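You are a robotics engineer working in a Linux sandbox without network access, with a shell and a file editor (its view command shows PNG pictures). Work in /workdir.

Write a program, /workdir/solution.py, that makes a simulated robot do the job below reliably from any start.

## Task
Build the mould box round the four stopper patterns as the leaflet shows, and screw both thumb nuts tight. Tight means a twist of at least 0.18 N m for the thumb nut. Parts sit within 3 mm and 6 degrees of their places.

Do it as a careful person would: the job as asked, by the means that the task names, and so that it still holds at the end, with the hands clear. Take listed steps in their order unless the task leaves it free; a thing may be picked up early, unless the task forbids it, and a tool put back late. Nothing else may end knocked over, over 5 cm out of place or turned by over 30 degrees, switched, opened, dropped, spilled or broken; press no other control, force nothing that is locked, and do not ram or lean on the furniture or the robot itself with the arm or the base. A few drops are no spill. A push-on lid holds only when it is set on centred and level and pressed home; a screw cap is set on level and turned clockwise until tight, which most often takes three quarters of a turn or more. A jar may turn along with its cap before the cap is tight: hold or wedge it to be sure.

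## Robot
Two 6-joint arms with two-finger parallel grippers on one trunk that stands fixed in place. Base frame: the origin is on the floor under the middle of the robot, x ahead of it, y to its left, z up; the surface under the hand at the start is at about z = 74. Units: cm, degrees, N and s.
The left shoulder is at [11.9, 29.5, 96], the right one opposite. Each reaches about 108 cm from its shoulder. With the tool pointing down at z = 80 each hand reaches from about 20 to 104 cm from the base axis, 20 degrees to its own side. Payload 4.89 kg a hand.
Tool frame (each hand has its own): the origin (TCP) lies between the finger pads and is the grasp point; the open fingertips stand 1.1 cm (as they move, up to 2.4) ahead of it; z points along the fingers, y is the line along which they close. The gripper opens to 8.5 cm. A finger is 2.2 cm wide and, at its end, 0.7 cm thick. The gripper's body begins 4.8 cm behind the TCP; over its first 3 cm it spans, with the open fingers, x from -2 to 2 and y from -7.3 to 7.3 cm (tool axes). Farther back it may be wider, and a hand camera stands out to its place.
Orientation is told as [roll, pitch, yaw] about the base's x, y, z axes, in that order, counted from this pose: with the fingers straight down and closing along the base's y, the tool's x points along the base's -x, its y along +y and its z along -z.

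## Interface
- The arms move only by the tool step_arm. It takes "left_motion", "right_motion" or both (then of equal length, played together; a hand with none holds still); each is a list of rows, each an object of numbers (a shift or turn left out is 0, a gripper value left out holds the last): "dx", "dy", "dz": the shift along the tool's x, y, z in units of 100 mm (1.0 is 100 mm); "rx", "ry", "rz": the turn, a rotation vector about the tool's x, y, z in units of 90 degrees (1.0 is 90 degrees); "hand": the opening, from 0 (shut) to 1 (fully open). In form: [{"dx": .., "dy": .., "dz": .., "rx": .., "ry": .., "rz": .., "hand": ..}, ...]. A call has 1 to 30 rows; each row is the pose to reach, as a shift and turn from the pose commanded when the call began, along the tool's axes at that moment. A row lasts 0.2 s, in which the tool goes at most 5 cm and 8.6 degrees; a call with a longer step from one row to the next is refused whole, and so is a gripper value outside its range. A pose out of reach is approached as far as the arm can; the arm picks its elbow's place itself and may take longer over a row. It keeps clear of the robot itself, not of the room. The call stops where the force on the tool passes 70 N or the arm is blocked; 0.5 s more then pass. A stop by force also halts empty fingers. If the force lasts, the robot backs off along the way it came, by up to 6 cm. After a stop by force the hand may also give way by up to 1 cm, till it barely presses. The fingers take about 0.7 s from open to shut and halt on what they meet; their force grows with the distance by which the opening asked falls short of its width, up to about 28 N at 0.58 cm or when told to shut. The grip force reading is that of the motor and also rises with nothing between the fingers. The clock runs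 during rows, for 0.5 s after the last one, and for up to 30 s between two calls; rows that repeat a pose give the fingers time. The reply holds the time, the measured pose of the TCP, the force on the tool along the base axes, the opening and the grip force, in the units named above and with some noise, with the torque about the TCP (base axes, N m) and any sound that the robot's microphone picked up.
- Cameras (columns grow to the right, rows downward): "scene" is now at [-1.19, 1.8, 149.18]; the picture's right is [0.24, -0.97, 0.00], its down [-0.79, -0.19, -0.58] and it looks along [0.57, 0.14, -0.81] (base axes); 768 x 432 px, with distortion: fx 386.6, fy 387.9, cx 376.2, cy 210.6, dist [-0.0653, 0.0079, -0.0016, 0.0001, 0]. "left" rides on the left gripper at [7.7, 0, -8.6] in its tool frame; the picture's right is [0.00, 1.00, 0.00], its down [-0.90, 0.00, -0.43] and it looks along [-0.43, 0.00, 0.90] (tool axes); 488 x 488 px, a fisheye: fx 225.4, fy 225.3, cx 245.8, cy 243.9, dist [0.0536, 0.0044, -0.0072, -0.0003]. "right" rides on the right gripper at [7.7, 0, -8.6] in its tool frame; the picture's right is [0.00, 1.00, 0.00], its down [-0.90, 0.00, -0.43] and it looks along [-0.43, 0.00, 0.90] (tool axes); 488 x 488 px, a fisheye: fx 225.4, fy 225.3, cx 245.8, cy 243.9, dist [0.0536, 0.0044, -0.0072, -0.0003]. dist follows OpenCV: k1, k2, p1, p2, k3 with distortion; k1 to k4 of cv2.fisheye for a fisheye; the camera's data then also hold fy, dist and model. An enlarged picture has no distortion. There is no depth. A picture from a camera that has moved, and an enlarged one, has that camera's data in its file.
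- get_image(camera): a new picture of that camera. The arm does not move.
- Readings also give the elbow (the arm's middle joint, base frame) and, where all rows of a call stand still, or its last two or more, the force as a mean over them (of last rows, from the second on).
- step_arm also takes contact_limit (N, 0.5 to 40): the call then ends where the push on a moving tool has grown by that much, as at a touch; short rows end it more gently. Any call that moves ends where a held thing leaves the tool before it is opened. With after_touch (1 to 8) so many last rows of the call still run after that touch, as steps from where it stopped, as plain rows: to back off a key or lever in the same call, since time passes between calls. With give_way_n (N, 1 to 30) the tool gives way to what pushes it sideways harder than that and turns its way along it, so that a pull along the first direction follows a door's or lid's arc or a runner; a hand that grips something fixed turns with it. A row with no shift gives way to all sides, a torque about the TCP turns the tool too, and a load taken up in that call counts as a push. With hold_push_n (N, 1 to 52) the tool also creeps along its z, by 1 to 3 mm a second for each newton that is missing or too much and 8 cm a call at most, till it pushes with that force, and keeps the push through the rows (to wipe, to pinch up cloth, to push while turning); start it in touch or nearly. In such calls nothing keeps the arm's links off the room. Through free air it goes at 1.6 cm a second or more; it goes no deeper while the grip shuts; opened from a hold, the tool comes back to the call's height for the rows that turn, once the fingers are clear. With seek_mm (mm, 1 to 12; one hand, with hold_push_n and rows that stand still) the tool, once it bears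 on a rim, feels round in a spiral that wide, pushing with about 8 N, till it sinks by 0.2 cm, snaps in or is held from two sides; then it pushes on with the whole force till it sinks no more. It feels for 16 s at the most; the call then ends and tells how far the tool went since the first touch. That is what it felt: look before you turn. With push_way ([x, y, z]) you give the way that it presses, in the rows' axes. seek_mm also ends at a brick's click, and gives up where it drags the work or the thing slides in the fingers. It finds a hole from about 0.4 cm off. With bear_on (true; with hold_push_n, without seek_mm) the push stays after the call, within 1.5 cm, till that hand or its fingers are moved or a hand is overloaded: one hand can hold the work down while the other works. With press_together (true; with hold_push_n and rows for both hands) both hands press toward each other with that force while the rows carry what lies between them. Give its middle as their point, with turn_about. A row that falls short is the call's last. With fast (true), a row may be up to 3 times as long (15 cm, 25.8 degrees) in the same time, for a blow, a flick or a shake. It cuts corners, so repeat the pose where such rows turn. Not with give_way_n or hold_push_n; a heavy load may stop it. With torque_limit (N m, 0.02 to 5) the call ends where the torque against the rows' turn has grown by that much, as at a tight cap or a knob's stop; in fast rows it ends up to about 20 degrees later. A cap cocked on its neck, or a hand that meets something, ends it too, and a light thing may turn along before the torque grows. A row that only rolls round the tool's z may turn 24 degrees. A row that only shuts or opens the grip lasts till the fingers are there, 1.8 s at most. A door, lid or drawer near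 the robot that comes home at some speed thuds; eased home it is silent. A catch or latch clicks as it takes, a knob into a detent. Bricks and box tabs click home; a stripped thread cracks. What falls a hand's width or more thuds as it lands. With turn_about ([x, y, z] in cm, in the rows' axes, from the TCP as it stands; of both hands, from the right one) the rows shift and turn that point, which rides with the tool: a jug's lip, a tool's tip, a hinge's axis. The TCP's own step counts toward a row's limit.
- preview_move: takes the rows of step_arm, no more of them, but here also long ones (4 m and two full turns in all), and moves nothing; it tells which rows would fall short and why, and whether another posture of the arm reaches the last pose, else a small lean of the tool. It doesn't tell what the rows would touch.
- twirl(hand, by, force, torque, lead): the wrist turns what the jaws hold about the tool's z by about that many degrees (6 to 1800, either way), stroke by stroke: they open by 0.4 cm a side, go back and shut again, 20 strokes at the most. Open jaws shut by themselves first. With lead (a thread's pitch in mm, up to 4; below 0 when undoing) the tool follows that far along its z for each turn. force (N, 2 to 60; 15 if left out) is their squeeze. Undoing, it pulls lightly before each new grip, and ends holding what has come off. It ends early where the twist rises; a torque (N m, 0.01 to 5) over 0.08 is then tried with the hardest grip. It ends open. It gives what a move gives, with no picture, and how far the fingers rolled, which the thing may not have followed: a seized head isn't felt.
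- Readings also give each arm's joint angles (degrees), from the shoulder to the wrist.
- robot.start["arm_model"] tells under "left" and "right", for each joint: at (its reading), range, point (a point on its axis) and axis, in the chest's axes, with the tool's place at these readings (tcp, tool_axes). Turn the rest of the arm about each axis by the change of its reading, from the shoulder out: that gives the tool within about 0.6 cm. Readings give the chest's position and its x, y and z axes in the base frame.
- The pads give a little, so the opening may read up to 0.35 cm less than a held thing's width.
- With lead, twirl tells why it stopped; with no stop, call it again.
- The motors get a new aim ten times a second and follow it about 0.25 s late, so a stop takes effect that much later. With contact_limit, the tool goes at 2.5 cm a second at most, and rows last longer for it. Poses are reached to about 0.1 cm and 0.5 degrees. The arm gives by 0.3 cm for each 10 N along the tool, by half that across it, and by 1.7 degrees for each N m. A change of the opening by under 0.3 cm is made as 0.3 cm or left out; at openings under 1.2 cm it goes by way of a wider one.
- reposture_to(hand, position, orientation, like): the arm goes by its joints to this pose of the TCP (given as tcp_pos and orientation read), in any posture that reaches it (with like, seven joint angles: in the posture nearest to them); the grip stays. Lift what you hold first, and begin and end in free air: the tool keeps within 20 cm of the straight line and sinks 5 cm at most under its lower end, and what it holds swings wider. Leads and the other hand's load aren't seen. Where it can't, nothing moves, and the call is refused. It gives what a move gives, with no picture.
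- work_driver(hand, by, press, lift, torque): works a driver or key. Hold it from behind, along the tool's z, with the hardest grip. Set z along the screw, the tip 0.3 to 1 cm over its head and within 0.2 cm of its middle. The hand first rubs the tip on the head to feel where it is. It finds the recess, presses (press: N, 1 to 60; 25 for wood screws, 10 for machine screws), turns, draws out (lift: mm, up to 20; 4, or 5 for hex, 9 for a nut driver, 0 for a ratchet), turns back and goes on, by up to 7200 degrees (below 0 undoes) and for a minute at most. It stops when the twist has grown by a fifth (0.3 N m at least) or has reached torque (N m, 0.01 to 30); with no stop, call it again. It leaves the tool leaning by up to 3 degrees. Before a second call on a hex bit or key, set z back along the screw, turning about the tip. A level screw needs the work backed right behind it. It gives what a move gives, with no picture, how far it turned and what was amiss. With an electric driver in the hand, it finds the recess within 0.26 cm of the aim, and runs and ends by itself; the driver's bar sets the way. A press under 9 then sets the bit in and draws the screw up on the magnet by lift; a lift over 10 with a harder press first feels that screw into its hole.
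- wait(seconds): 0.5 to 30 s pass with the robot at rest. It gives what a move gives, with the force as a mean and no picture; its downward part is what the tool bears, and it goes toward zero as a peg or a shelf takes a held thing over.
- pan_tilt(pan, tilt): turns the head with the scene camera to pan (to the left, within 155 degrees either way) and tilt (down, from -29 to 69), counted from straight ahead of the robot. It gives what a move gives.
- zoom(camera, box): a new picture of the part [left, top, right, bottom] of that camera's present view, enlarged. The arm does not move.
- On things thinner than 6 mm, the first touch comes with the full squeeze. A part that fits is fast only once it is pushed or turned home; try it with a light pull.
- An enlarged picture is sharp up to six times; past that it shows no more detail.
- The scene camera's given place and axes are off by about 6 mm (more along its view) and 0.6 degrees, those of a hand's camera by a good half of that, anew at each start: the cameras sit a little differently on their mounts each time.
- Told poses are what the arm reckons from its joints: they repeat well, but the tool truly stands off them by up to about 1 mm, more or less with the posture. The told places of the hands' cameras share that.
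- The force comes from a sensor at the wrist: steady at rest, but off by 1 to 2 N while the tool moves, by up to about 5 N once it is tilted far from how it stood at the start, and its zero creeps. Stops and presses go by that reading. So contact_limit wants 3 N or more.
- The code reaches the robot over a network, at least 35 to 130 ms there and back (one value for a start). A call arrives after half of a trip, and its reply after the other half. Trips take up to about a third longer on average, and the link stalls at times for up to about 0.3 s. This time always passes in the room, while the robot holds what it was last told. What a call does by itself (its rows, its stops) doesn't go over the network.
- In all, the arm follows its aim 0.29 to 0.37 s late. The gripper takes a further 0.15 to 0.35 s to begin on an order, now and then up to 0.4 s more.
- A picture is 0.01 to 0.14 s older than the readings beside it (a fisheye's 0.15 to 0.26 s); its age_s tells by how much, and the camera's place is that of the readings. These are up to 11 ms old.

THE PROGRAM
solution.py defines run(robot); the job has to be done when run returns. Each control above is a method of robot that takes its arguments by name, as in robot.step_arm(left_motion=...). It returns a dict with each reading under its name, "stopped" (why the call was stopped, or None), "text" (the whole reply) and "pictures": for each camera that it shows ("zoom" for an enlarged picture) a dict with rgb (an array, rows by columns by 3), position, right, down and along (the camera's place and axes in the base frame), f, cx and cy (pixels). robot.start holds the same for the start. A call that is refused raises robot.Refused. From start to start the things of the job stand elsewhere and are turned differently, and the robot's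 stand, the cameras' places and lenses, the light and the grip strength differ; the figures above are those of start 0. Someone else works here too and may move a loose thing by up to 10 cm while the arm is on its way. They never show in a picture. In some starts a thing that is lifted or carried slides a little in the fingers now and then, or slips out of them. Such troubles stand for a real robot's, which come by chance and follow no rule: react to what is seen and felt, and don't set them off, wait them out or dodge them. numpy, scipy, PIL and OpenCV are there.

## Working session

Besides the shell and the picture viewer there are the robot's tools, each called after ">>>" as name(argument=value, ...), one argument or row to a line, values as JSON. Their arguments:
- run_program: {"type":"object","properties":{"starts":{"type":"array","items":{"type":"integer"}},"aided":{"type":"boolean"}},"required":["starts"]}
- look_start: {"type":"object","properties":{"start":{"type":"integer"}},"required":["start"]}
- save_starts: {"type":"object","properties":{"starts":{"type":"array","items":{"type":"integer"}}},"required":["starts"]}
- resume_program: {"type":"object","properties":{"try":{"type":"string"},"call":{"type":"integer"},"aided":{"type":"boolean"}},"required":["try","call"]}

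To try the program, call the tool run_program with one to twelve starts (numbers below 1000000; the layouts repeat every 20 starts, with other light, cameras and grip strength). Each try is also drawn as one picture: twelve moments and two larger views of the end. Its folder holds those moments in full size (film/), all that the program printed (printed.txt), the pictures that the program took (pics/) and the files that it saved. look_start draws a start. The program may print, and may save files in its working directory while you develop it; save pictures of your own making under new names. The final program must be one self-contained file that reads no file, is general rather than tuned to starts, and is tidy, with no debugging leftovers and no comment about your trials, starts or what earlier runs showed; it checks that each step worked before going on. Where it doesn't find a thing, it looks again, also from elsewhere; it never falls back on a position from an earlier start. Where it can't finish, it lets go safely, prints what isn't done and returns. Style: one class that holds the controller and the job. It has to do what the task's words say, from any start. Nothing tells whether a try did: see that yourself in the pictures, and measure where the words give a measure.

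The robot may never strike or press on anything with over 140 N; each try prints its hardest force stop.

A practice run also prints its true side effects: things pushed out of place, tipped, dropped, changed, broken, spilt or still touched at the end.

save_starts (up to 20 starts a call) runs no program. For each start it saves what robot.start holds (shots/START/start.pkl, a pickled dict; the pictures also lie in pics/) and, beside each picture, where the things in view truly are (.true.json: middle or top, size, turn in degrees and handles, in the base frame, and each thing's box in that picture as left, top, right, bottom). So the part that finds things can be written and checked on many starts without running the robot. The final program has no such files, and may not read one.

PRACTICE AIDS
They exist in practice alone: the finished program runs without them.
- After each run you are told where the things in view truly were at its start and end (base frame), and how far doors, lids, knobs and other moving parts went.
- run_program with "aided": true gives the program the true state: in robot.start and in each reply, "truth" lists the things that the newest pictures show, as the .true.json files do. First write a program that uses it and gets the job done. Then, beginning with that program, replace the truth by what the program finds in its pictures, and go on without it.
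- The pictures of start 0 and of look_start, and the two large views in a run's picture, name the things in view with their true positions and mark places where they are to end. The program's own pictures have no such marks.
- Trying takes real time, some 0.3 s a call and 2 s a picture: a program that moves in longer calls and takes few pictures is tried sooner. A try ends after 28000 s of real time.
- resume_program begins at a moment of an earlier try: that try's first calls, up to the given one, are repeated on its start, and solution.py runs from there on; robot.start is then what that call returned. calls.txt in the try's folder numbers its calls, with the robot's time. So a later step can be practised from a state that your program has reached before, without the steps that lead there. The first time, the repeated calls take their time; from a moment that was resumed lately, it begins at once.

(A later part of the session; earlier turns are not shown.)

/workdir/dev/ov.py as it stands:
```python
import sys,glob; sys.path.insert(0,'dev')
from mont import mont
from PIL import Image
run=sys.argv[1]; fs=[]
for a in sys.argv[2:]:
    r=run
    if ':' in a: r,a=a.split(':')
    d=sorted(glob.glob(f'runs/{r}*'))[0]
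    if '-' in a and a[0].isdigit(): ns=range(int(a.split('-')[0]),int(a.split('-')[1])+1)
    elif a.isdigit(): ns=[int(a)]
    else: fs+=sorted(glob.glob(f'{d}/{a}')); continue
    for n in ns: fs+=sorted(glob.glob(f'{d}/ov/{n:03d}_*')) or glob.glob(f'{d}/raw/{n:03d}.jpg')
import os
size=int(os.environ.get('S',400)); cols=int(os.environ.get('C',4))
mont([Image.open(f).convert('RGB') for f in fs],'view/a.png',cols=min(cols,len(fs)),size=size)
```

>>> run_program(
  starts=[2012,2013,2014,2015,2016,2017,2018,2019],
)

```text
start 2012: the program ran to its end; ended at 2128 s after 951 calls; force stops 0; side effects: none; picture: runs/020_start2012/film.png
truly, at the start (base frame, cm): mould box base middle [47.9, 7.9, 78.8], turned -8.0 degrees; ball stopper pattern middle [84.7, -22.8, 76.2], turned -41.0 degrees; faceted stopper pattern middle [37.7, -33.0, 76.2], turned 140.0 degrees; pointed stopper pattern middle [60.4, -17.3, 76.5], turned -141.0 degrees; drum stopper pattern middle [57.4, -9.2, 76.0], turned 7.0 degrees; locating dome middle [61.6, -9.0, 74.9], turned -71.0 degrees; locating dome middle [66.4, -0.1, 74.9], turned -63.0 degrees; locating dome middle [46.3, -22.0, 74.9], turned -45.0 degrees; locating dome middle [63.2, -36.8, 74.9], turned 168.0 degrees; corner post middle [73.5, 26.1, 77.5], turned 147.0 degrees; corner post middle [80.3, 42.6, 77.5], turned 28.0 degrees; corner post middle [67.3, 41.6, 77.5], turned -116.0 degrees; corner post middle [59.9, -4.5, 77.5], turned 159.0 degrees; long wall middle [52.4, 40.2, 77.5], turned -83.0 degrees; long wall middle [56.7, 40.7, 77.5], turned -83.0 degrees; short wall middle [60.5, 46.0, 77.5], turned -83.0 degrees
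truly, at the end (base frame, cm): mould box base middle [47.9, 7.9, 78.8], turned -7.0 degrees; ball stopper pattern middle [42.8, 8.5, 78.0], turned -110.0 degrees; faceted stopper pattern middle [46.2, 8.1, 78.0], turned -142.0 degrees; pointed stopper pattern middle [49.5, 7.7, 78.3], turned -162.0 degrees; drum stopper pattern middle [52.9, 7.2, 77.8], turned -31.0 degrees; locating dome middle [51.0, 4.7, 76.7], turned -138.0 degrees; locating dome middle [44.8, 11.0, 76.7], turned -45.0 degrees; locating dome middle [51.6, 10.2, 76.7], turned 27.0 degrees; locating dome middle [44.2, 5.6, 76.7], turned -95.0 degrees; corner post middle [55.8, 2.6, 78.3], turned 173.0 degrees; corner post middle [39.0, 4.8, 78.3], turned -8.0 degrees; corner post middle [40.0, 13.1, 78.3], turned -97.0 degrees; corner post middle [56.9, 11.0, 78.3], turned 171.0 degrees; long wall middle [48.5, 12.0, 78.8], turned 173.0 degrees; long wall middle [47.4, 3.7, 78.8], turned 173.0 degrees; short wall middle [56.3, 6.7, 78.8], turned 83.0 degrees
The mould box is built and both thumb nuts are tight.

start 2013: the program ran to its end; ended at 804 s after 401 calls; force stops 0; side effects: none; picture: runs/020_start2013/film.png
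truly, at the start (base frame, cm): mould box base middle [70.2, 4.9, 78.8], turned -89.0 degrees; ball stopper pattern middle [94.4, -32.6, 76.2], turned 30.0 degrees; faceted stopper pattern middle [73.5, -13.6, 76.2], turned 106.0 degrees; pointed stopper pattern middle [81.3, -19.8, 76.5], turned 137.0 degrees; drum stopper pattern middle [52.1, 4.8, 76.0], turned 165.0 degrees; locating dome middle [80.4, -37.2, 74.9], turned -153.0 degrees; locating dome middle [53.8, -32.6, 74.9], turned 60.0 degrees; locating dome middle [66.0, -20.9, 74.9], turned 36.0 degrees; locating dome middle [73.4, -29.7, 74.9], turned 78.0 degrees; corner post middle [89.8, 41.6, 77.5], turned 84.0 degrees; corner post middle [54.0, 11.7, 77.5], turned -62.0 degrees; corner post middle [79.0, 43.0, 77.5], turned 165.0 degrees; corner post middle [52.1, 24.8, 77.5], turned -170.0 degrees; long wall middle [65.0, 36.0, 77.5], turned -88.0 degrees; long wall middle [69.4, 36.2, 77.5], turned -88.0 degrees; short wall middle [73.7, 41.1, 77.5], turned -88.0 degrees
truly, at the end (base frame, cm): mould box base middle [70.2, 4.9, 78.8], turned -89.0 degrees; ball stopper pattern middle [70.1, 9.9, 78.0], turned 165.0 degrees; faceted stopper pattern middle [70.2, 6.6, 78.0], turned 136.0 degrees; pointed stopper pattern middle [70.2, 3.2, 78.3], turned -174.0 degrees; drum stopper pattern middle [70.3, -0.2, 77.8], turned 136.0 degrees; locating dome middle [67.5, 1.5, 76.7], turned 148.0 degrees; locating dome middle [71.9, 0.9, 76.7], turned 141.0 degrees; locating dome middle [67.4, 8.3, 76.7], turned 36.0 degrees; locating dome middle [73.4, -29.7, 74.9], turned 78.0 degrees; corner post middle [89.8, 41.6, 77.5], turned 84.0 degrees; corner post middle [54.0, 11.7, 77.5], turned -62.0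 degrees; corner post middle [79.0, 43.0, 77.5], turned 165.0 degrees; corner post middle [52.1, 24.8, 77.5], turned -170.0 degrees; long wall middle [65.0, 36.0, 77.5], turned -88.0 degrees; long wall middle [69.4, 36.2, 77.5], turned -88.0 degrees; short wall middle [73.7, 41.1, 77.5], turned -88.0 degrees
Stopped: the left hand met something
Not done: 2 x locating dome, 4 x corner post, 2 x long wall, 2 x short wall, 1 x clamp bar, 2 x thumb nut, 1 x funnel, tightening the thumb nuts

start 2014: the program ran to its end; ended at 2016 s after 884 calls; force stops 0; side effects: none; picture: runs/020_start2014/film.png
truly, at the start (base frame, cm): mould box base middle [57.6, 3.8, 78.8], turned -92.0 degrees; ball stopper pattern middle [70.2, -21.0, 76.2], turned 51.0 degrees; faceted stopper pattern middle [58.8, -16.2, 76.2], turned -173.0 degrees; pointed stopper pattern middle [52.7, -15.9, 76.5], turned -150.0 degrees; drum stopper pattern middle [47.4, -20.0, 76.0], turned 19.0 degrees; locating dome middle [47.3, -8.0, 74.9], turned -132.0 degrees; locating dome middle [80.5, -17.7, 74.9], turned -145.0 degrees; locating dome middle [63.4, -21.8, 74.9], turned -163.0 degrees; locating dome middle [59.1, -22.4, 74.9], turned 60.0 degrees; corner post middle [77.0, 37.5, 77.5], turned 69.0 degrees; corner post middle [88.9, 34.0, 77.5], turned 58.0 degrees; corner post middle [72.3, 45.4, 77.5], turned -134.0 degrees; corner post middle [35.7, 13.9, 77.5], turned -83.0 degrees; long wall middle [51.9, 29.0, 77.5], turned -88.0 degrees; long wall middle [56.3, 29.1, 77.5], turned -88.0 degrees; short wall middle [60.5, 34.1, 77.5], turned -88.0 degrees
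truly, at the end (base frame, cm): mould box base middle [57.5, 3.8, 78.8], turned -92.0 degrees; ball stopper pattern middle [57.7, 8.9, 78.0], turned 81.0 degrees; faceted stopper pattern middle [57.5, 5.4, 78.0], turned -136.0 degrees; pointed stopper pattern middle [57.4, 2.1, 78.3], turned -77.0 degrees; drum stopper pattern middle [57.3, -1.3, 77.8], turned 62.0 degrees; locating dome middle [54.6, 0.5, 76.7], turned -149.0 degrees; locating dome middle [60.3, 7.1, 76.7], turned 61.0 degrees; locating dome middle [60.1, 0.3, 76.7], turned 166.0 degrees; locating dome middle [54.8, 7.3, 76.7], turned 58.0 degrees; corner post middle [53.6, 12.4, 78.3], turned 88.0 degrees; corner post middle [62.0, 12.1, 78.3], turned 178.0 degrees; corner post middle [61.4, -4.9, 78.3], turned 178.0 degrees; corner post middle [53.0, -4.6, 78.3], turned -92.0 degrees; long wall middle [61.7, 3.6, 78.8], turned -92.0 degrees; long wall middle [53.3, 3.8, 78.8], turned -92.0 degrees; short wall middle [57.8, 12.3, 78.8], turned 178.0 degrees
The mould box is built and both thumb nuts are tight.

start 2015: the program ran to its end; ended at 886 s after 425 calls; force stops 0; side effects: none; picture: runs/020_start2015/film.png
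truly, at the start (base frame, cm): mould box base middle [49.6, 12.5, 78.8], turned -83.0 degrees; ball stopper pattern middle [62.9, 9.0, 76.2], turned 175.0 degrees; faceted stopper pattern middle [71.6, -4.2, 76.2], turned 123.0 degrees; pointed stopper pattern middle [63.9, -21.1, 76.5], turned 72.0 degrees; drum stopper pattern middle [54.8, -33.2, 76.0], turned 87.0 degrees; locating dome middle [37.4, -16.1, 74.9], turned -151.0 degrees; locating dome middle [49.2, -22.2, 74.9], turned 46.0 degrees; locating dome middle [44.8, -12.9, 74.9], turned -8.0 degrees; locating dome middle [68.1, 4.9, 74.9], turned 51.0 degrees; corner post middle [91.9, 49.6, 77.5], turned 89.0 degrees; corner post middle [78.7, 45.5, 77.5], turned 122.0 degrees; corner post middle [42.3, 30.7, 77.5], turned -166.0 degrees; corner post middle [69.7, 22.2, 77.5], turned 171.0 degrees; long wall middle [63.1, 40.4, 77.5], turned -98.0 degrees; long wall middle [67.4, 39.8, 77.5], turned -98.0 degrees; short wall middle [72.4, 43.9, 77.5], turned -98.0 degrees
truly, at the end (base frame, cm): mould box base middle [49.6, 12.5, 78.8], turned -83.0 degrees; ball stopper pattern middle [48.9, 17.6, 78.0], turned 108.0 degrees; faceted stopper pattern middle [49.4, 14.3, 78.0], turned 97.0 degrees; pointed stopper pattern middle [49.8, 10.8, 78.3], turned -160.0 degrees; drum stopper pattern middle [50.2, 7.4, 77.8], turned -146.0 degrees; locating dome middle [51.7, 9.4, 76.7], turned -57.0 degrees; locating dome middle [47.3, 8.8, 76.7], turned 38.0 degrees; locating dome middle [44.8, -12.9, 74.9], turned -8.0 degrees; locating dome middle [46.5, 15.6, 76.7], turned 73.0 degrees; corner post middle [91.9, 49.6, 77.5], turned 89.0 degrees; corner post middle [78.7, 45.5, 77.5], turned 122.0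 degrees; corner post middle [42.3, 30.7, 77.5], turned -166.0 degrees; corner post middle [69.7, 22.2, 77.5], turned 171.0 degrees; long wall middle [63.1, 40.4, 77.5], turned -98.0 degrees; long wall middle [67.4, 39.8, 77.5], turned -98.0 degrees; short wall middle [72.4, 43.9, 77.5], turned -98.0 degrees
Stopped: the left hand met something
Not done: 2 x locating dome, 4 x corner post, 2 x long wall, 2 x short wall, 1 x clamp bar, 2 x thumb nut, 1 x funnel, tightening the thumb nuts

start 2016: the program ran to its end; ended at 2333 s after 1076 calls; force stops 0; side effects: none; picture: runs/020_start2016/film.png
truly, at the start (base frame, cm): mould box base middle [64.5, 7.0, 78.8], turned -175.0 degrees; ball stopper pattern middle [60.0, -6.8, 76.2], turned -55.0 degrees; faceted stopper pattern middle [57.7, -15.8, 76.2], turned 119.0 degrees; pointed stopper pattern middle [63.9, -22.4, 76.5], turned -27.0 degrees; drum stopper pattern middle [52.7, -28.2, 76.0], turned 52.0 degrees; locating dome middle [76.5, -19.2, 74.9], turned -105.0 degrees; locating dome middle [87.8, -32.9, 74.9], turned -88.0 degrees; locating dome middle [89.0, -24.8, 74.9], turned 32.0 degrees; locating dome middle [88.2, -19.6, 74.9], turned 22.0 degrees; corner post middle [93.1, 33.7, 77.5], turned -54.0 degrees; corner post middle [76.7, 45.1, 77.5], turned 19.0 degrees; corner post middle [54.4, 20.5, 77.5], turned 141.0 degrees; corner post middle [64.3, 24.3, 77.5], turned 105.0 degrees; long wall middle [68.8, 27.0, 77.5], turned -90.0 degrees; long wall middle [73.2, 27.0, 77.5], turned -90.0 degrees; short wall middle [77.6, 31.8, 77.5], turned -90.0 degrees
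truly, at the end (base frame, cm): mould box base middle [64.5, 7.0, 78.8], turned -175.0 degrees; ball stopper pattern middle [69.6, 7.4, 78.0], turned -66.0 degrees; faceted stopper pattern middle [66.2, 7.1, 78.0], turned 140.0 degrees; pointed stopper pattern middle [62.9, 6.8, 78.3], turned -23.0 degrees; drum stopper pattern middle [59.4, 6.6, 77.8], turned 57.0 degrees; locating dome middle [61.0, 9.4, 76.7], turned -25.0 degrees; locating dome middle [67.7, 10.0, 76.7], turned 6.0 degrees; locating dome middle [61.4, 4.0, 76.7], turned -82.0 degrees; locating dome middle [68.9, 2.8, 76.5], turned -176.0 degrees; corner post middle [56.4, 2.1, 78.3], turned -85.0 degrees; corner post middle [73.4, 3.5, 78.3], turned 5.0 degrees; corner post middle [72.7, 11.9, 78.3], turned -175.0 degrees; corner post middle [55.8, 10.5, 78.3], turned 95.0 degrees; long wall middle [56.2, 24.0, 77.0], turned 0.0 degrees; long wall middle [73.2, 27.0, 77.5], turned -90.0 degrees; short wall middle [77.6, 31.8, 77.5], turned -90.0 degrees
Stopped: the long wall did not go home
Not done: 2 x long wall, 2 x short wall, 1 x clamp bar, 2 x thumb nut, 1 x funnel, tightening the thumb nuts

start 2017: the program ran to its end; ended at 1198 s after 587 calls; force stops 0; side effects: none; picture: runs/020_start2017/film.png
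truly, at the start (base frame, cm): mould box base middle [67.0, 19.5, 78.8], turned -90.0 degrees; ball stopper pattern middle [95.4, -7.4, 76.2], turned 71.0 degrees; faceted stopper pattern middle [51.4, 25.8, 76.2], turned -107.0 degrees; pointed stopper pattern middle [80.4, -5.0, 76.5], turned -115.0 degrees; drum stopper pattern middle [51.4, 5.3, 76.0], turned 134.0 degrees; locating dome middle [72.9, -7.4, 74.9], turned 159.0 degrees; locating dome middle [53.0, 16.9, 74.9], turned -169.0 degrees; locating dome middle [57.6, -8.9, 74.9], turned -178.0 degrees; locating dome middle [82.8, 3.9, 74.9], turned 72.0 degrees; corner post middle [76.3, 28.0, 77.5], turned -10.0 degrees; corner post middle [52.4, 41.8, 77.5], turned -139.0 degrees; corner post middle [98.7, 49.5, 77.5], turned -18.0 degrees; corner post middle [56.1, 29.4, 77.5], turned -174.0 degrees; long wall middle [66.2, 47.0, 77.5], turned -103.0 degrees; long wall middle [70.5, 46.0, 77.5], turned -103.0 degrees; short wall middle [75.8, 49.7, 77.5], turned -103.0 degrees
truly, at the end (base frame, cm): mould box base middle [67.0, 19.5, 78.8], turned -90.0 degrees; ball stopper pattern middle [67.0, 24.6, 78.0], turned -35.0 degrees; faceted stopper pattern middle [67.0, 21.2, 78.0], turned 179.0 degrees; pointed stopper pattern middle [67.0, 17.8, 78.3], turned -145.0 degrees; drum stopper pattern middle [67.0, 14.5, 77.8], turned 75.0 degrees; locating dome middle [64.3, 16.2, 76.7], turned -172.0 degrees; locating dome middle [64.3, 22.9, 76.7], turned -154.0 degrees; locating dome middle [69.7, 16.2, 76.7], turned 79.0 degrees; locating dome middle [68.7, 22.9, 76.7], turned 177.0 degrees; corner post middle [76.3, 28.0, 77.5], turned -10.0 degrees; corner post middle [52.4, 41.8, 77.5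], turned -139.0 degrees; corner post middle [98.7, 49.5, 77.5], turned -18.0 degrees; corner post middle [56.1, 29.4, 77.5], turned -174.0 degrees; long wall middle [66.2, 47.0, 77.5], turned -103.0 degrees; long wall middle [70.5, 46.0, 77.5], turned -103.0 degrees; short wall middle [75.8, 49.7, 77.5], turned -103.0 degrees
Stopped: the left hand met something
Not done: 1 x locating dome, 4 x corner post, 2 x long wall, 2 x short wall, 1 x clamp bar, 2 x thumb nut, 1 x funnel, tightening the thumb nuts

start 2018: the program ran to its end; ended at 2128 s after 937 calls; force stops 0; side effects: none; picture: runs/020_start2018/film.png
truly, at the start (base frame, cm): mould box base middle [62.1, 0.3, 78.8], turned 81.0 degrees; ball stopper pattern middle [73.8, -41.2, 76.2], turned -99.0 degrees; faceted stopper pattern middle [72.1, -31.6, 76.2], turned 107.0 degrees; pointed stopper pattern middle [50.4, -19.2, 76.5], turned -110.0 degrees; drum stopper pattern middle [92.1, -25.2, 76.0], turned 146.0 degrees; locating dome middle [73.4, -22.5, 74.9], turned 146.0 degrees; locating dome middle [81.0, -18.7, 74.9], turned -118.0 degrees; locating dome middle [68.0, -26.8, 74.9], turned -35.0 degrees; locating dome middle [72.4, -16.6, 74.9], turned -149.0 degrees; corner post middle [53.1, 22.9, 77.5], turned 101.0 degrees; corner post middle [80.9, 20.1, 77.5], turned 145.0 degrees; corner post middle [95.4, 40.2, 77.5], turned 170.0 degrees; corner post middle [88.0, 26.0, 77.5], turned -107.0 degrees; long wall middle [62.7, 27.9, 77.5], turned -95.0 degrees; long wall middle [67.1, 27.5, 77.5], turned -95.0 degrees; short wall middle [71.9, 31.9, 77.5], turned -95.0 degrees
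truly, at the end (base frame, cm): mould box base middle [62.0, 0.3, 78.8], turned 81.0 degrees; ball stopper pattern middle [61.3, -4.8, 78.0], turned -32.0 degrees; faceted stopper pattern middle [61.8, -1.5, 78.0], turned -144.0 degrees; pointed stopper pattern middle [62.2, 2.0, 78.3], turned -43.0 degrees; drum stopper pattern middle [62.8, 5.3, 77.8], turned 152.0 degrees; locating dome middle [64.2, -3.5, 76.7], turned 92.0 degrees; locating dome middle [65.2, 3.3, 76.7], turned 10.0 degrees; locating dome middle [59.8, 4.1, 76.7], turned -43.0 degrees; locating dome middle [58.8, -2.7, 76.7], turned 172.0 degrees; corner post middle [59.2, 9.3, 78.3], turned 81.0 degrees; corner post middle [56.6, -7.5, 78.3], turned 171.0 degrees; corner post middle [67.5, 8.0, 78.3], turned 81.0 degrees; corner post middle [64.9, -8.8, 78.3], turned -99.0 degrees; long wall middle [57.9, 0.9, 78.8], turned 81.0 degrees; long wall middle [66.2, -0.4, 78.8], turned 81.0 degrees; short wall middle [60.8, -8.1, 78.8], turned 171.0 degrees
The mould box is built and both thumb nuts are tight.

start 2019: the program ran to its end; ended at 1983 s after 873 calls; force stops 0; side effects: none; picture: runs/020_start2019/film.png
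truly, at the start (base frame, cm): mould box base middle [62.8, 14.3, 78.8], turned 79.0 degrees; ball stopper pattern middle [42.6, 17.0, 76.2], turned -20.0 degrees; faceted stopper pattern middle [72.4, -26.5, 76.2], turned -28.0 degrees; pointed stopper pattern middle [52.7, -10.6, 76.5], turned -86.0 degrees; drum stopper pattern middle [46.4, -18.3, 76.0], turned -174.0 degrees; locating dome middle [71.6, -4.5, 74.9], turned 171.0 degrees; locating dome middle [64.3, -9.5, 74.9], turned 15.0 degrees; locating dome middle [55.5, -2.1, 74.9], turned -11.0 degrees; locating dome middle [47.1, -2.4, 74.9], turned 86.0 degrees; corner post middle [68.4, 35.8, 77.5], turned -69.0 degrees; corner post middle [76.4, 55.8, 77.5], turned 173.0 degrees; corner post middle [70.6, 45.9, 77.5], turned 37.0 degrees; corner post middle [59.7, 33.8, 77.5], turned -115.0 degrees; long wall middle [50.1, 52.2, 77.5], turned -106.0 degrees; long wall middle [54.3, 51.0, 77.5], turned -106.0 degrees; short wall middle [59.9, 54.3, 77.5], turned -106.0 degrees
truly, at the end (base frame, cm): mould box base middle [62.7, 14.4, 78.8], turned 79.0 degrees; ball stopper pattern middle [61.8, 9.4, 78.0], turned -106.0 degrees; faceted stopper pattern middle [62.4, 12.6, 78.0], turned 78.0 degrees; pointed stopper pattern middle [63.1, 16.0, 78.3], turned -23.0 degrees; drum stopper pattern middle [63.7, 19.3, 77.8], turned -110.0 degrees; locating dome middle [66.0, 17.1, 76.7], turned 40.0 degrees; locating dome middle [59.4, 11.5, 76.7], turned 33.0 degrees; locating dome middle [64.7, 10.5, 76.7], turned -140.0 degrees; locating dome middle [60.7, 18.2, 76.7], turned 105.0 degrees; corner post middle [60.3, 23.5, 78.3], turned -101.0 degrees; corner post middle [57.0, 6.8, 78.3],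 turned 169.0 degrees; corner post middle [65.2, 5.2, 78.3], turned -11.0 degrees; corner post middle [68.5, 21.8, 78.3], turned -101.0 degrees; long wall middle [58.6, 15.1, 78.8], turned 79.0 degrees; long wall middle [66.9, 13.5, 78.8], turned 78.0 degrees; short wall middle [61.1, 6.0, 78.8], turned 169.0 degrees
The mould box is built and both thumb nuts are tight.
```

```bash
cd /workdir; f(){ grep -vE "^   \. |rest |fit plate|fit held|fit part" runs/020_start$1/log.txt | awk '/===== locating/{n++} n>=1' | sed 's/locating dome/dome/g; s/edge False //' | cut -c1-175 | awk '/===== corner/{exit} {print}'; }; f 2013 | tail -32; echo ------; f 2016 | tail -42
```

```text
touch: left 0.81 of 0.70
sought: left 0.28
pressed: left 0.23 off [0.25,-0.42,-0.23]
  fit seated #104 dome [73.01,1.63,75.86] yaw -179.04 d [-0.01,-0.04,0.08] [-0.47,0.12,-0.] q 0.00 sup 0.15
  fit seated #106 dome [72.94,1.58,75.79] yaw -179.01 d [0.11,0.03,0.02] [-0.32,0.14,-0.] q 0.00 sup 0.23
  fit seated #108 dome [72.97,1.55,75.7] yaw -178.98 d [0.05,0.05,-0.12] [-0.3,0.17,-0.] q 0.00 sup 0.16
located dome [109, 110, 111, 112] [71.81,0.89,76.54] tilt 180.00 yaw 0.44 scores 0.72 0.23 0.05
located dome [113, 114, 115, 116] [71.94,1.01,76.67] tilt 166.69 yaw 0.95 scores 0.94
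===== dome [-3.4,-2.72]
plan dome left [71.94,1.01,76.67] pitch 166.80 slant -30 steps 1 room -0.15 cost 48.23 direct False
TROUBLE RuntimeError('the left hand met something')
located dome [118, 119, 120, 121] [71.96,1.06,76.46] tilt 180.00 yaw 0.44 scores 0.79 0.22
located dome [122, 123, 124, 125] [71.97,1.06,76.72] tilt 167.46 yaw 10.33 scores 0.95 0.05
===== dome [-3.4,-2.72]
plan dome left [71.97,1.06,76.72] pitch 169.17 slant -30 steps 1 room -0.15 cost 49.59 direct False
TROUBLE RuntimeError('the left hand met something')
located dome [127, 128, 129, 130] [71.98,0.97,76.52] tilt 180.00 yaw 9.84 scores 0.90 0.18
located dome [131, 132, 133, 134] [72.01,1.01,76.78] tilt 166.78 yaw -9.49 scores 0.96 0.05
===== dome [-3.4,-2.72]
plan dome left [72.01,1.01,76.78] pitch 167.44 slant -30 steps 1 room -0.15 cost 47.94 direct False
TROUBLE RuntimeError('the left hand met something')
located dome [136, 137, 138, 139] [71.95,1.05,76.55] tilt 180.00 yaw -0.14 scores 0.82 0.22
located dome [140, 141, 142, 143] [72.,1.02,76.73] tilt 166.01 yaw -6.22 scores 0.94 0.05
===== dome [-3.4,-2.72]
plan dome left [72.,1.02,76.73] pitch 166.24 slant -30 steps 1 room -0.15 cost 52.86 direct False
TROUBLE RuntimeError('the left hand met something')
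located dome [146, 147, 148, 149] [71.98,1.02,76.52] tilt 180.00 yaw 0.96 scores 0.85 0.34
located dome [150, 151, 152, 153] [72.,1.02,76.72] tilt 166.08 yaw -1.01 scores 0.97 0.05
===== dome [-3.4,-2.72]
plan dome left [72.,1.02,76.72] pitch 167.99 slant -30 steps 1 room -0.15 cost 53.05 direct False
TROUBLE RuntimeError('the left hand met something')
END filled 6 calls 401 real 924.31 sim 803.60
------
touch: left 0.72 of 0.70
sought: left -0.03
pressed: left -0.04 off [0.48,-0.29,0.04]
touch: left 0.74 of 0.70
sought: left -0.02
pressed: left -0.02 off [0.49,0.28,0.02]
touch: left 0.71 of 0.70
sought: left -0.03
pressed: left -0.03 off [0.49,0.13,0.03]
SLIDE [0.01,-0.,0.17,-0.11,-0.17,-0.] 0.50 0.98
touch: left 0.69 of 0.70
sought: left -0.04
pressed: left -0.05 off [0.5,0.05,0.05]
TROUBLE RuntimeError('the dome did not go home')
located dome [117, 118, 119, 120] [61.71,-9.1,74.88] tilt 180.00 yaw -0.69 scores 0.98 0.31 0.18
located dome [121, 122, 123, 124] [61.71,-9.12,74.87] tilt 180.00 yaw 1.30 scores 1.01
===== dome [-3.4,-2.72]
plan dome right [61.71,-9.12,74.87] pitch -180.00 slant -45 steps 1 room 2.79 cost 22.52 direct False
===== dome [-3.4,-2.72]
plan dome right [61.99,-9.03,74.68] pitch 90.00 slant -45 steps 0 room 2.07 cost 10.56 direct False
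TROUBLE LookupError('the dome slipped out of the fingers')
located dome [133, 134, 135, 136] [60.65,-8.78,74.89] tilt 0.00 yaw -0.26 scores 1.00 0.30 0.29
located dome [137, 138, 139, 140] [60.66,-8.79,74.88] tilt 0.00 yaw -2.95 scores 1.04
===== dome [-3.4,-2.72]
plan dome right [60.66,-8.79,74.88] pitch -0.00 slant 0 steps 0 room 3.45 cost 0.36 direct True
SLIDE [-0.02,0.,0.05,0.24,0.58,0.] 0.73 0.95
touch: left 0.01 of 0.70
pressed: left -0.00 off [-0.03,-0.04,0.]
  fit seated #148 dome [61.42,3.96,75.92] yaw 94.73 d [0.01,-0.04,0.06] [-0.4,-0.12,-0.] q 0.00 sup 0.94
===== dome [3.4,-2.72]
plan dome right [88.2,-19.57,74.88] pitch -180.00 slant 45 steps 1 room 0.75 cost 26.72 direct False
===== dome [3.4,-2.72]
plan dome right [62.,-18.01,74.68] pitch 90.00 slant -45 steps 0 room 3.19 cost 10.61 direct False
===== dome [3.4,-2.72]
plan dome right [65.,-17.98,74.88] pitch -0.00 slant 0 steps 0 room 5.25 cost 0.40 direct True
touch: left 0.70 of 0.70
sought: left -0.06
pressed: left -0.06 off [0.44,-0.37,0.06]
touch: left 0.70 of 0.70
sought: left -0.05
pressed: left -0.06 off [0.49,-0.06,0.06]
  fit seated #168 dome [68.17,4.51,75.99] yaw 94.61 d [0.01,-0.02,0.14] [-0.1,-0.11,0.] q 0.00 sup 0.61
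```

```bash
cd /workdir && cat dev/t31.py; S=330 C=4 python dev/ov.py 020_start2013 113-117 020_start2016:168; for s in 2015 2017; do grep -E "^plan|^located|TROUBLE" runs/020_start$s/log.txt | tail -12 | cut -c1-200; done
```

```text
"""plan offline on recorded searches"""
from t28 import *
import types
src=open('src/a_core.py').read()+open('src/b_job.py').read()+open('src/dev.py').read()
M=types.ModuleType('m'); exec(compile(src,'all','exec'),M.__dict__)
class Out:
    def write(s,t): sys.stdout.write(t if not t.startswith('   rest') else '')
    def flush(s): pass
M.dev.log=lambda *a: a[0]!='   rest' and print(*[M.dev.fmt(x) for x in a])
MK={k.name:k for k in M.LOOSE_KINDS+[M.PLATE,M.STUDS,M.RACK,*M.WALLS]}
def builder(c,plate,known,side='left'):
    b=M.MouldBuilder.__new__(M.MouldBuilder); b.side=side; b.plate=plate; b.height=c['height']; b.failed_grips=[]; b.held=None
    b.stands=[(M.RACK,T) for k,T in known if k.name=="rack"]+[(M.STAND,T) for n,T in c["parts"] if n=="clamp bar"]; b.parts=[]
    order=[None]*4; 
    for k,T in known:
        L=inverse(plate)@T
        if 'pattern' in k.name and abs(L[1,3])<.1 and abs(L[2,3]-1.8)<.1: order[int(np.argmin(np.abs(np.array(RING_X)-L[0,3])))]=k.colour
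    rest=[x for x in PATTERNS if x not in order]; order=[o or rest.pop(0) for o in order]
    b.steps=M.leaflet(order); b.seats=sum(b.steps,[])
    for k,T in known:
        if k.name in('rack','studs','base plate'): continue
        h=[s for s in b.seats if s.kind.name==k.name and is_home(k,plate@s.pose,T)]
        if h: h[0].filled=True
        else: b.parts.append(SimpleNamespace(kind=MK[k.name],pose=T))
    return b
if __name__=='__main__':
    ims=[]
    for a in sys.argv[1:]:
        run,n=a.split(':'); run='013_start'+run if '_' not in run else run; n=int(n)
        f=f'/tmp/reloc_{run}_{n}.pkl'
        if not os.path.exists(f):
            V,k,s,c,known,F=relocate(run,n); pickle.dump(F,open(f,'wb'))
        V,k,low,s=search_of(run,n); c=cached(run); known=known_of(s,c); F=pickle.load(open(f,'rb'))
        b=builder(c,s['plate'],known); part=SimpleNamespace(kind=MK[k.name],pose=F[0].pose); b.parts.append(part)
        seats=[x for x in b.seats if x.kind is part.kind and not x.filled]
        print('##',a,k.name,round(F[0].score,2),'tilt',round(tilt_of(part.pose)),end=' '); t=time.time()
        try: p=b.choose(seats,[part])
        except RuntimeError as e: print(e); p=None
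        print('   %.1fs'%(time.time()-t))
        for v in (V[0],V[2]):
            im=(255*(v.rgb/255.)**.75).astype(np.uint8); im=np.ascontiguousarray(im); draw(v,k,part.pose,im)
            if p:
                _,T=M.gripping_pose(part.kind,part.pose,p.grasp,p.pinch)
                for T2,col in [(T,(255,0,255))]+([(pose(p.grasp.way)@T,(0,255,0))] if p.grasp.way is not None else []):
                    for sol in M.finger_solids(p.grasp.opening)[0::3]:
                        u=project(v,carry(T2,sol)); cv2.polylines(im,[u[4:].astype(np.int32)],True,col,2); cv2.polylines(im,[cv2.convexHull(u.astype(np.int32))],True,col,1)
            ims.append(crop(v,middle_of(k,part.pose),k.size+5+6*bool(p and p.grasp.way is not None),im))
    show(ims,6,250)
located locating dome [135, 136, 137, 138] [51.72,9.31,76.69] tilt 180.00 yaw -7.87 scores 0.90 0.25
located locating dome [139, 140, 141, 142] [51.69,9.31,76.76] tilt 180.00 yaw -9.30 scores 0.98 0.05
plan locating dome left [51.69,9.31,76.76] pitch -180.00 slant -45 edge False steps 1 room -0.15 cost 49.29 direct False
TROUBLE RuntimeError('the left hand met something')
located locating dome [144, 145, 146, 147] [51.71,9.32,76.68] tilt 180.00 yaw -9.03 scores 0.91 0.19
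located locating dome [148, 149, 150, 151] [51.67,9.31,76.76] tilt 180.00 yaw 2.40 scores 1.01 0.00
plan locating dome left [51.67,9.31,76.76] pitch -180.00 slant -45 edge False steps 1 room -0.15 cost 49.30 direct False
TROUBLE RuntimeError('the left hand met something')
located locating dome [153, 154, 155, 156] [51.71,9.31,76.68] tilt 180.00 yaw -0.58 scores 0.92 0.29
located locating dome [157, 158, 159, 160] [51.68,9.31,76.74] tilt 180.00 yaw 0.11 scores 1.01 0.05
plan locating dome left [51.68,9.31,76.74] pitch -180.00 slant 45 edge False steps 1 room -0.15 cost 49.34 direct False
TROUBLE RuntimeError('the left hand met something')
located locating dome [187, 188, 189, 190] [68.67,23.1,76.73] tilt 180.00 yaw -6.41 scores 0.86 0.52 0.17
located locating dome [191, 192, 193, 194] [68.66,23.11,76.73] tilt 177.40 yaw 1.79 scores 0.84 0.05
plan locating dome left [68.66,23.11,76.73] pitch -177.82 slant -45 edge False steps 1 room -0.15 cost 49.31 direct False
TROUBLE RuntimeError('the left hand met something')
located locating dome [196, 197, 198, 199] [68.68,23.11,76.69] tilt 180.00 yaw 1.05 scores 0.86 0.54 0.18
located locating dome [200, 201, 202, 203] [68.69,23.11,76.76] tilt 180.00 yaw -4.02 scores 0.92
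plan locating dome left [68.69,23.11,76.76] pitch -180.00 slant 45 edge False steps 1 room -0.15 cost 49.32 direct False
TROUBLE RuntimeError('the left hand met something')
located locating dome [205, 206, 207, 208] [68.71,23.12,76.71] tilt 180.00 yaw -4.27 scores 0.83 0.48 0.00
located locating dome [209, 210, 211, 212] [68.7,23.1,76.78] tilt 180.00 yaw -5.35 scores 0.92 0.00
plan locating dome left [68.7,23.1,76.78] pitch -180.00 slant 45 edge False steps 1 room -0.15 cost 49.32 direct False
TROUBLE RuntimeError('the left hand met something')
```

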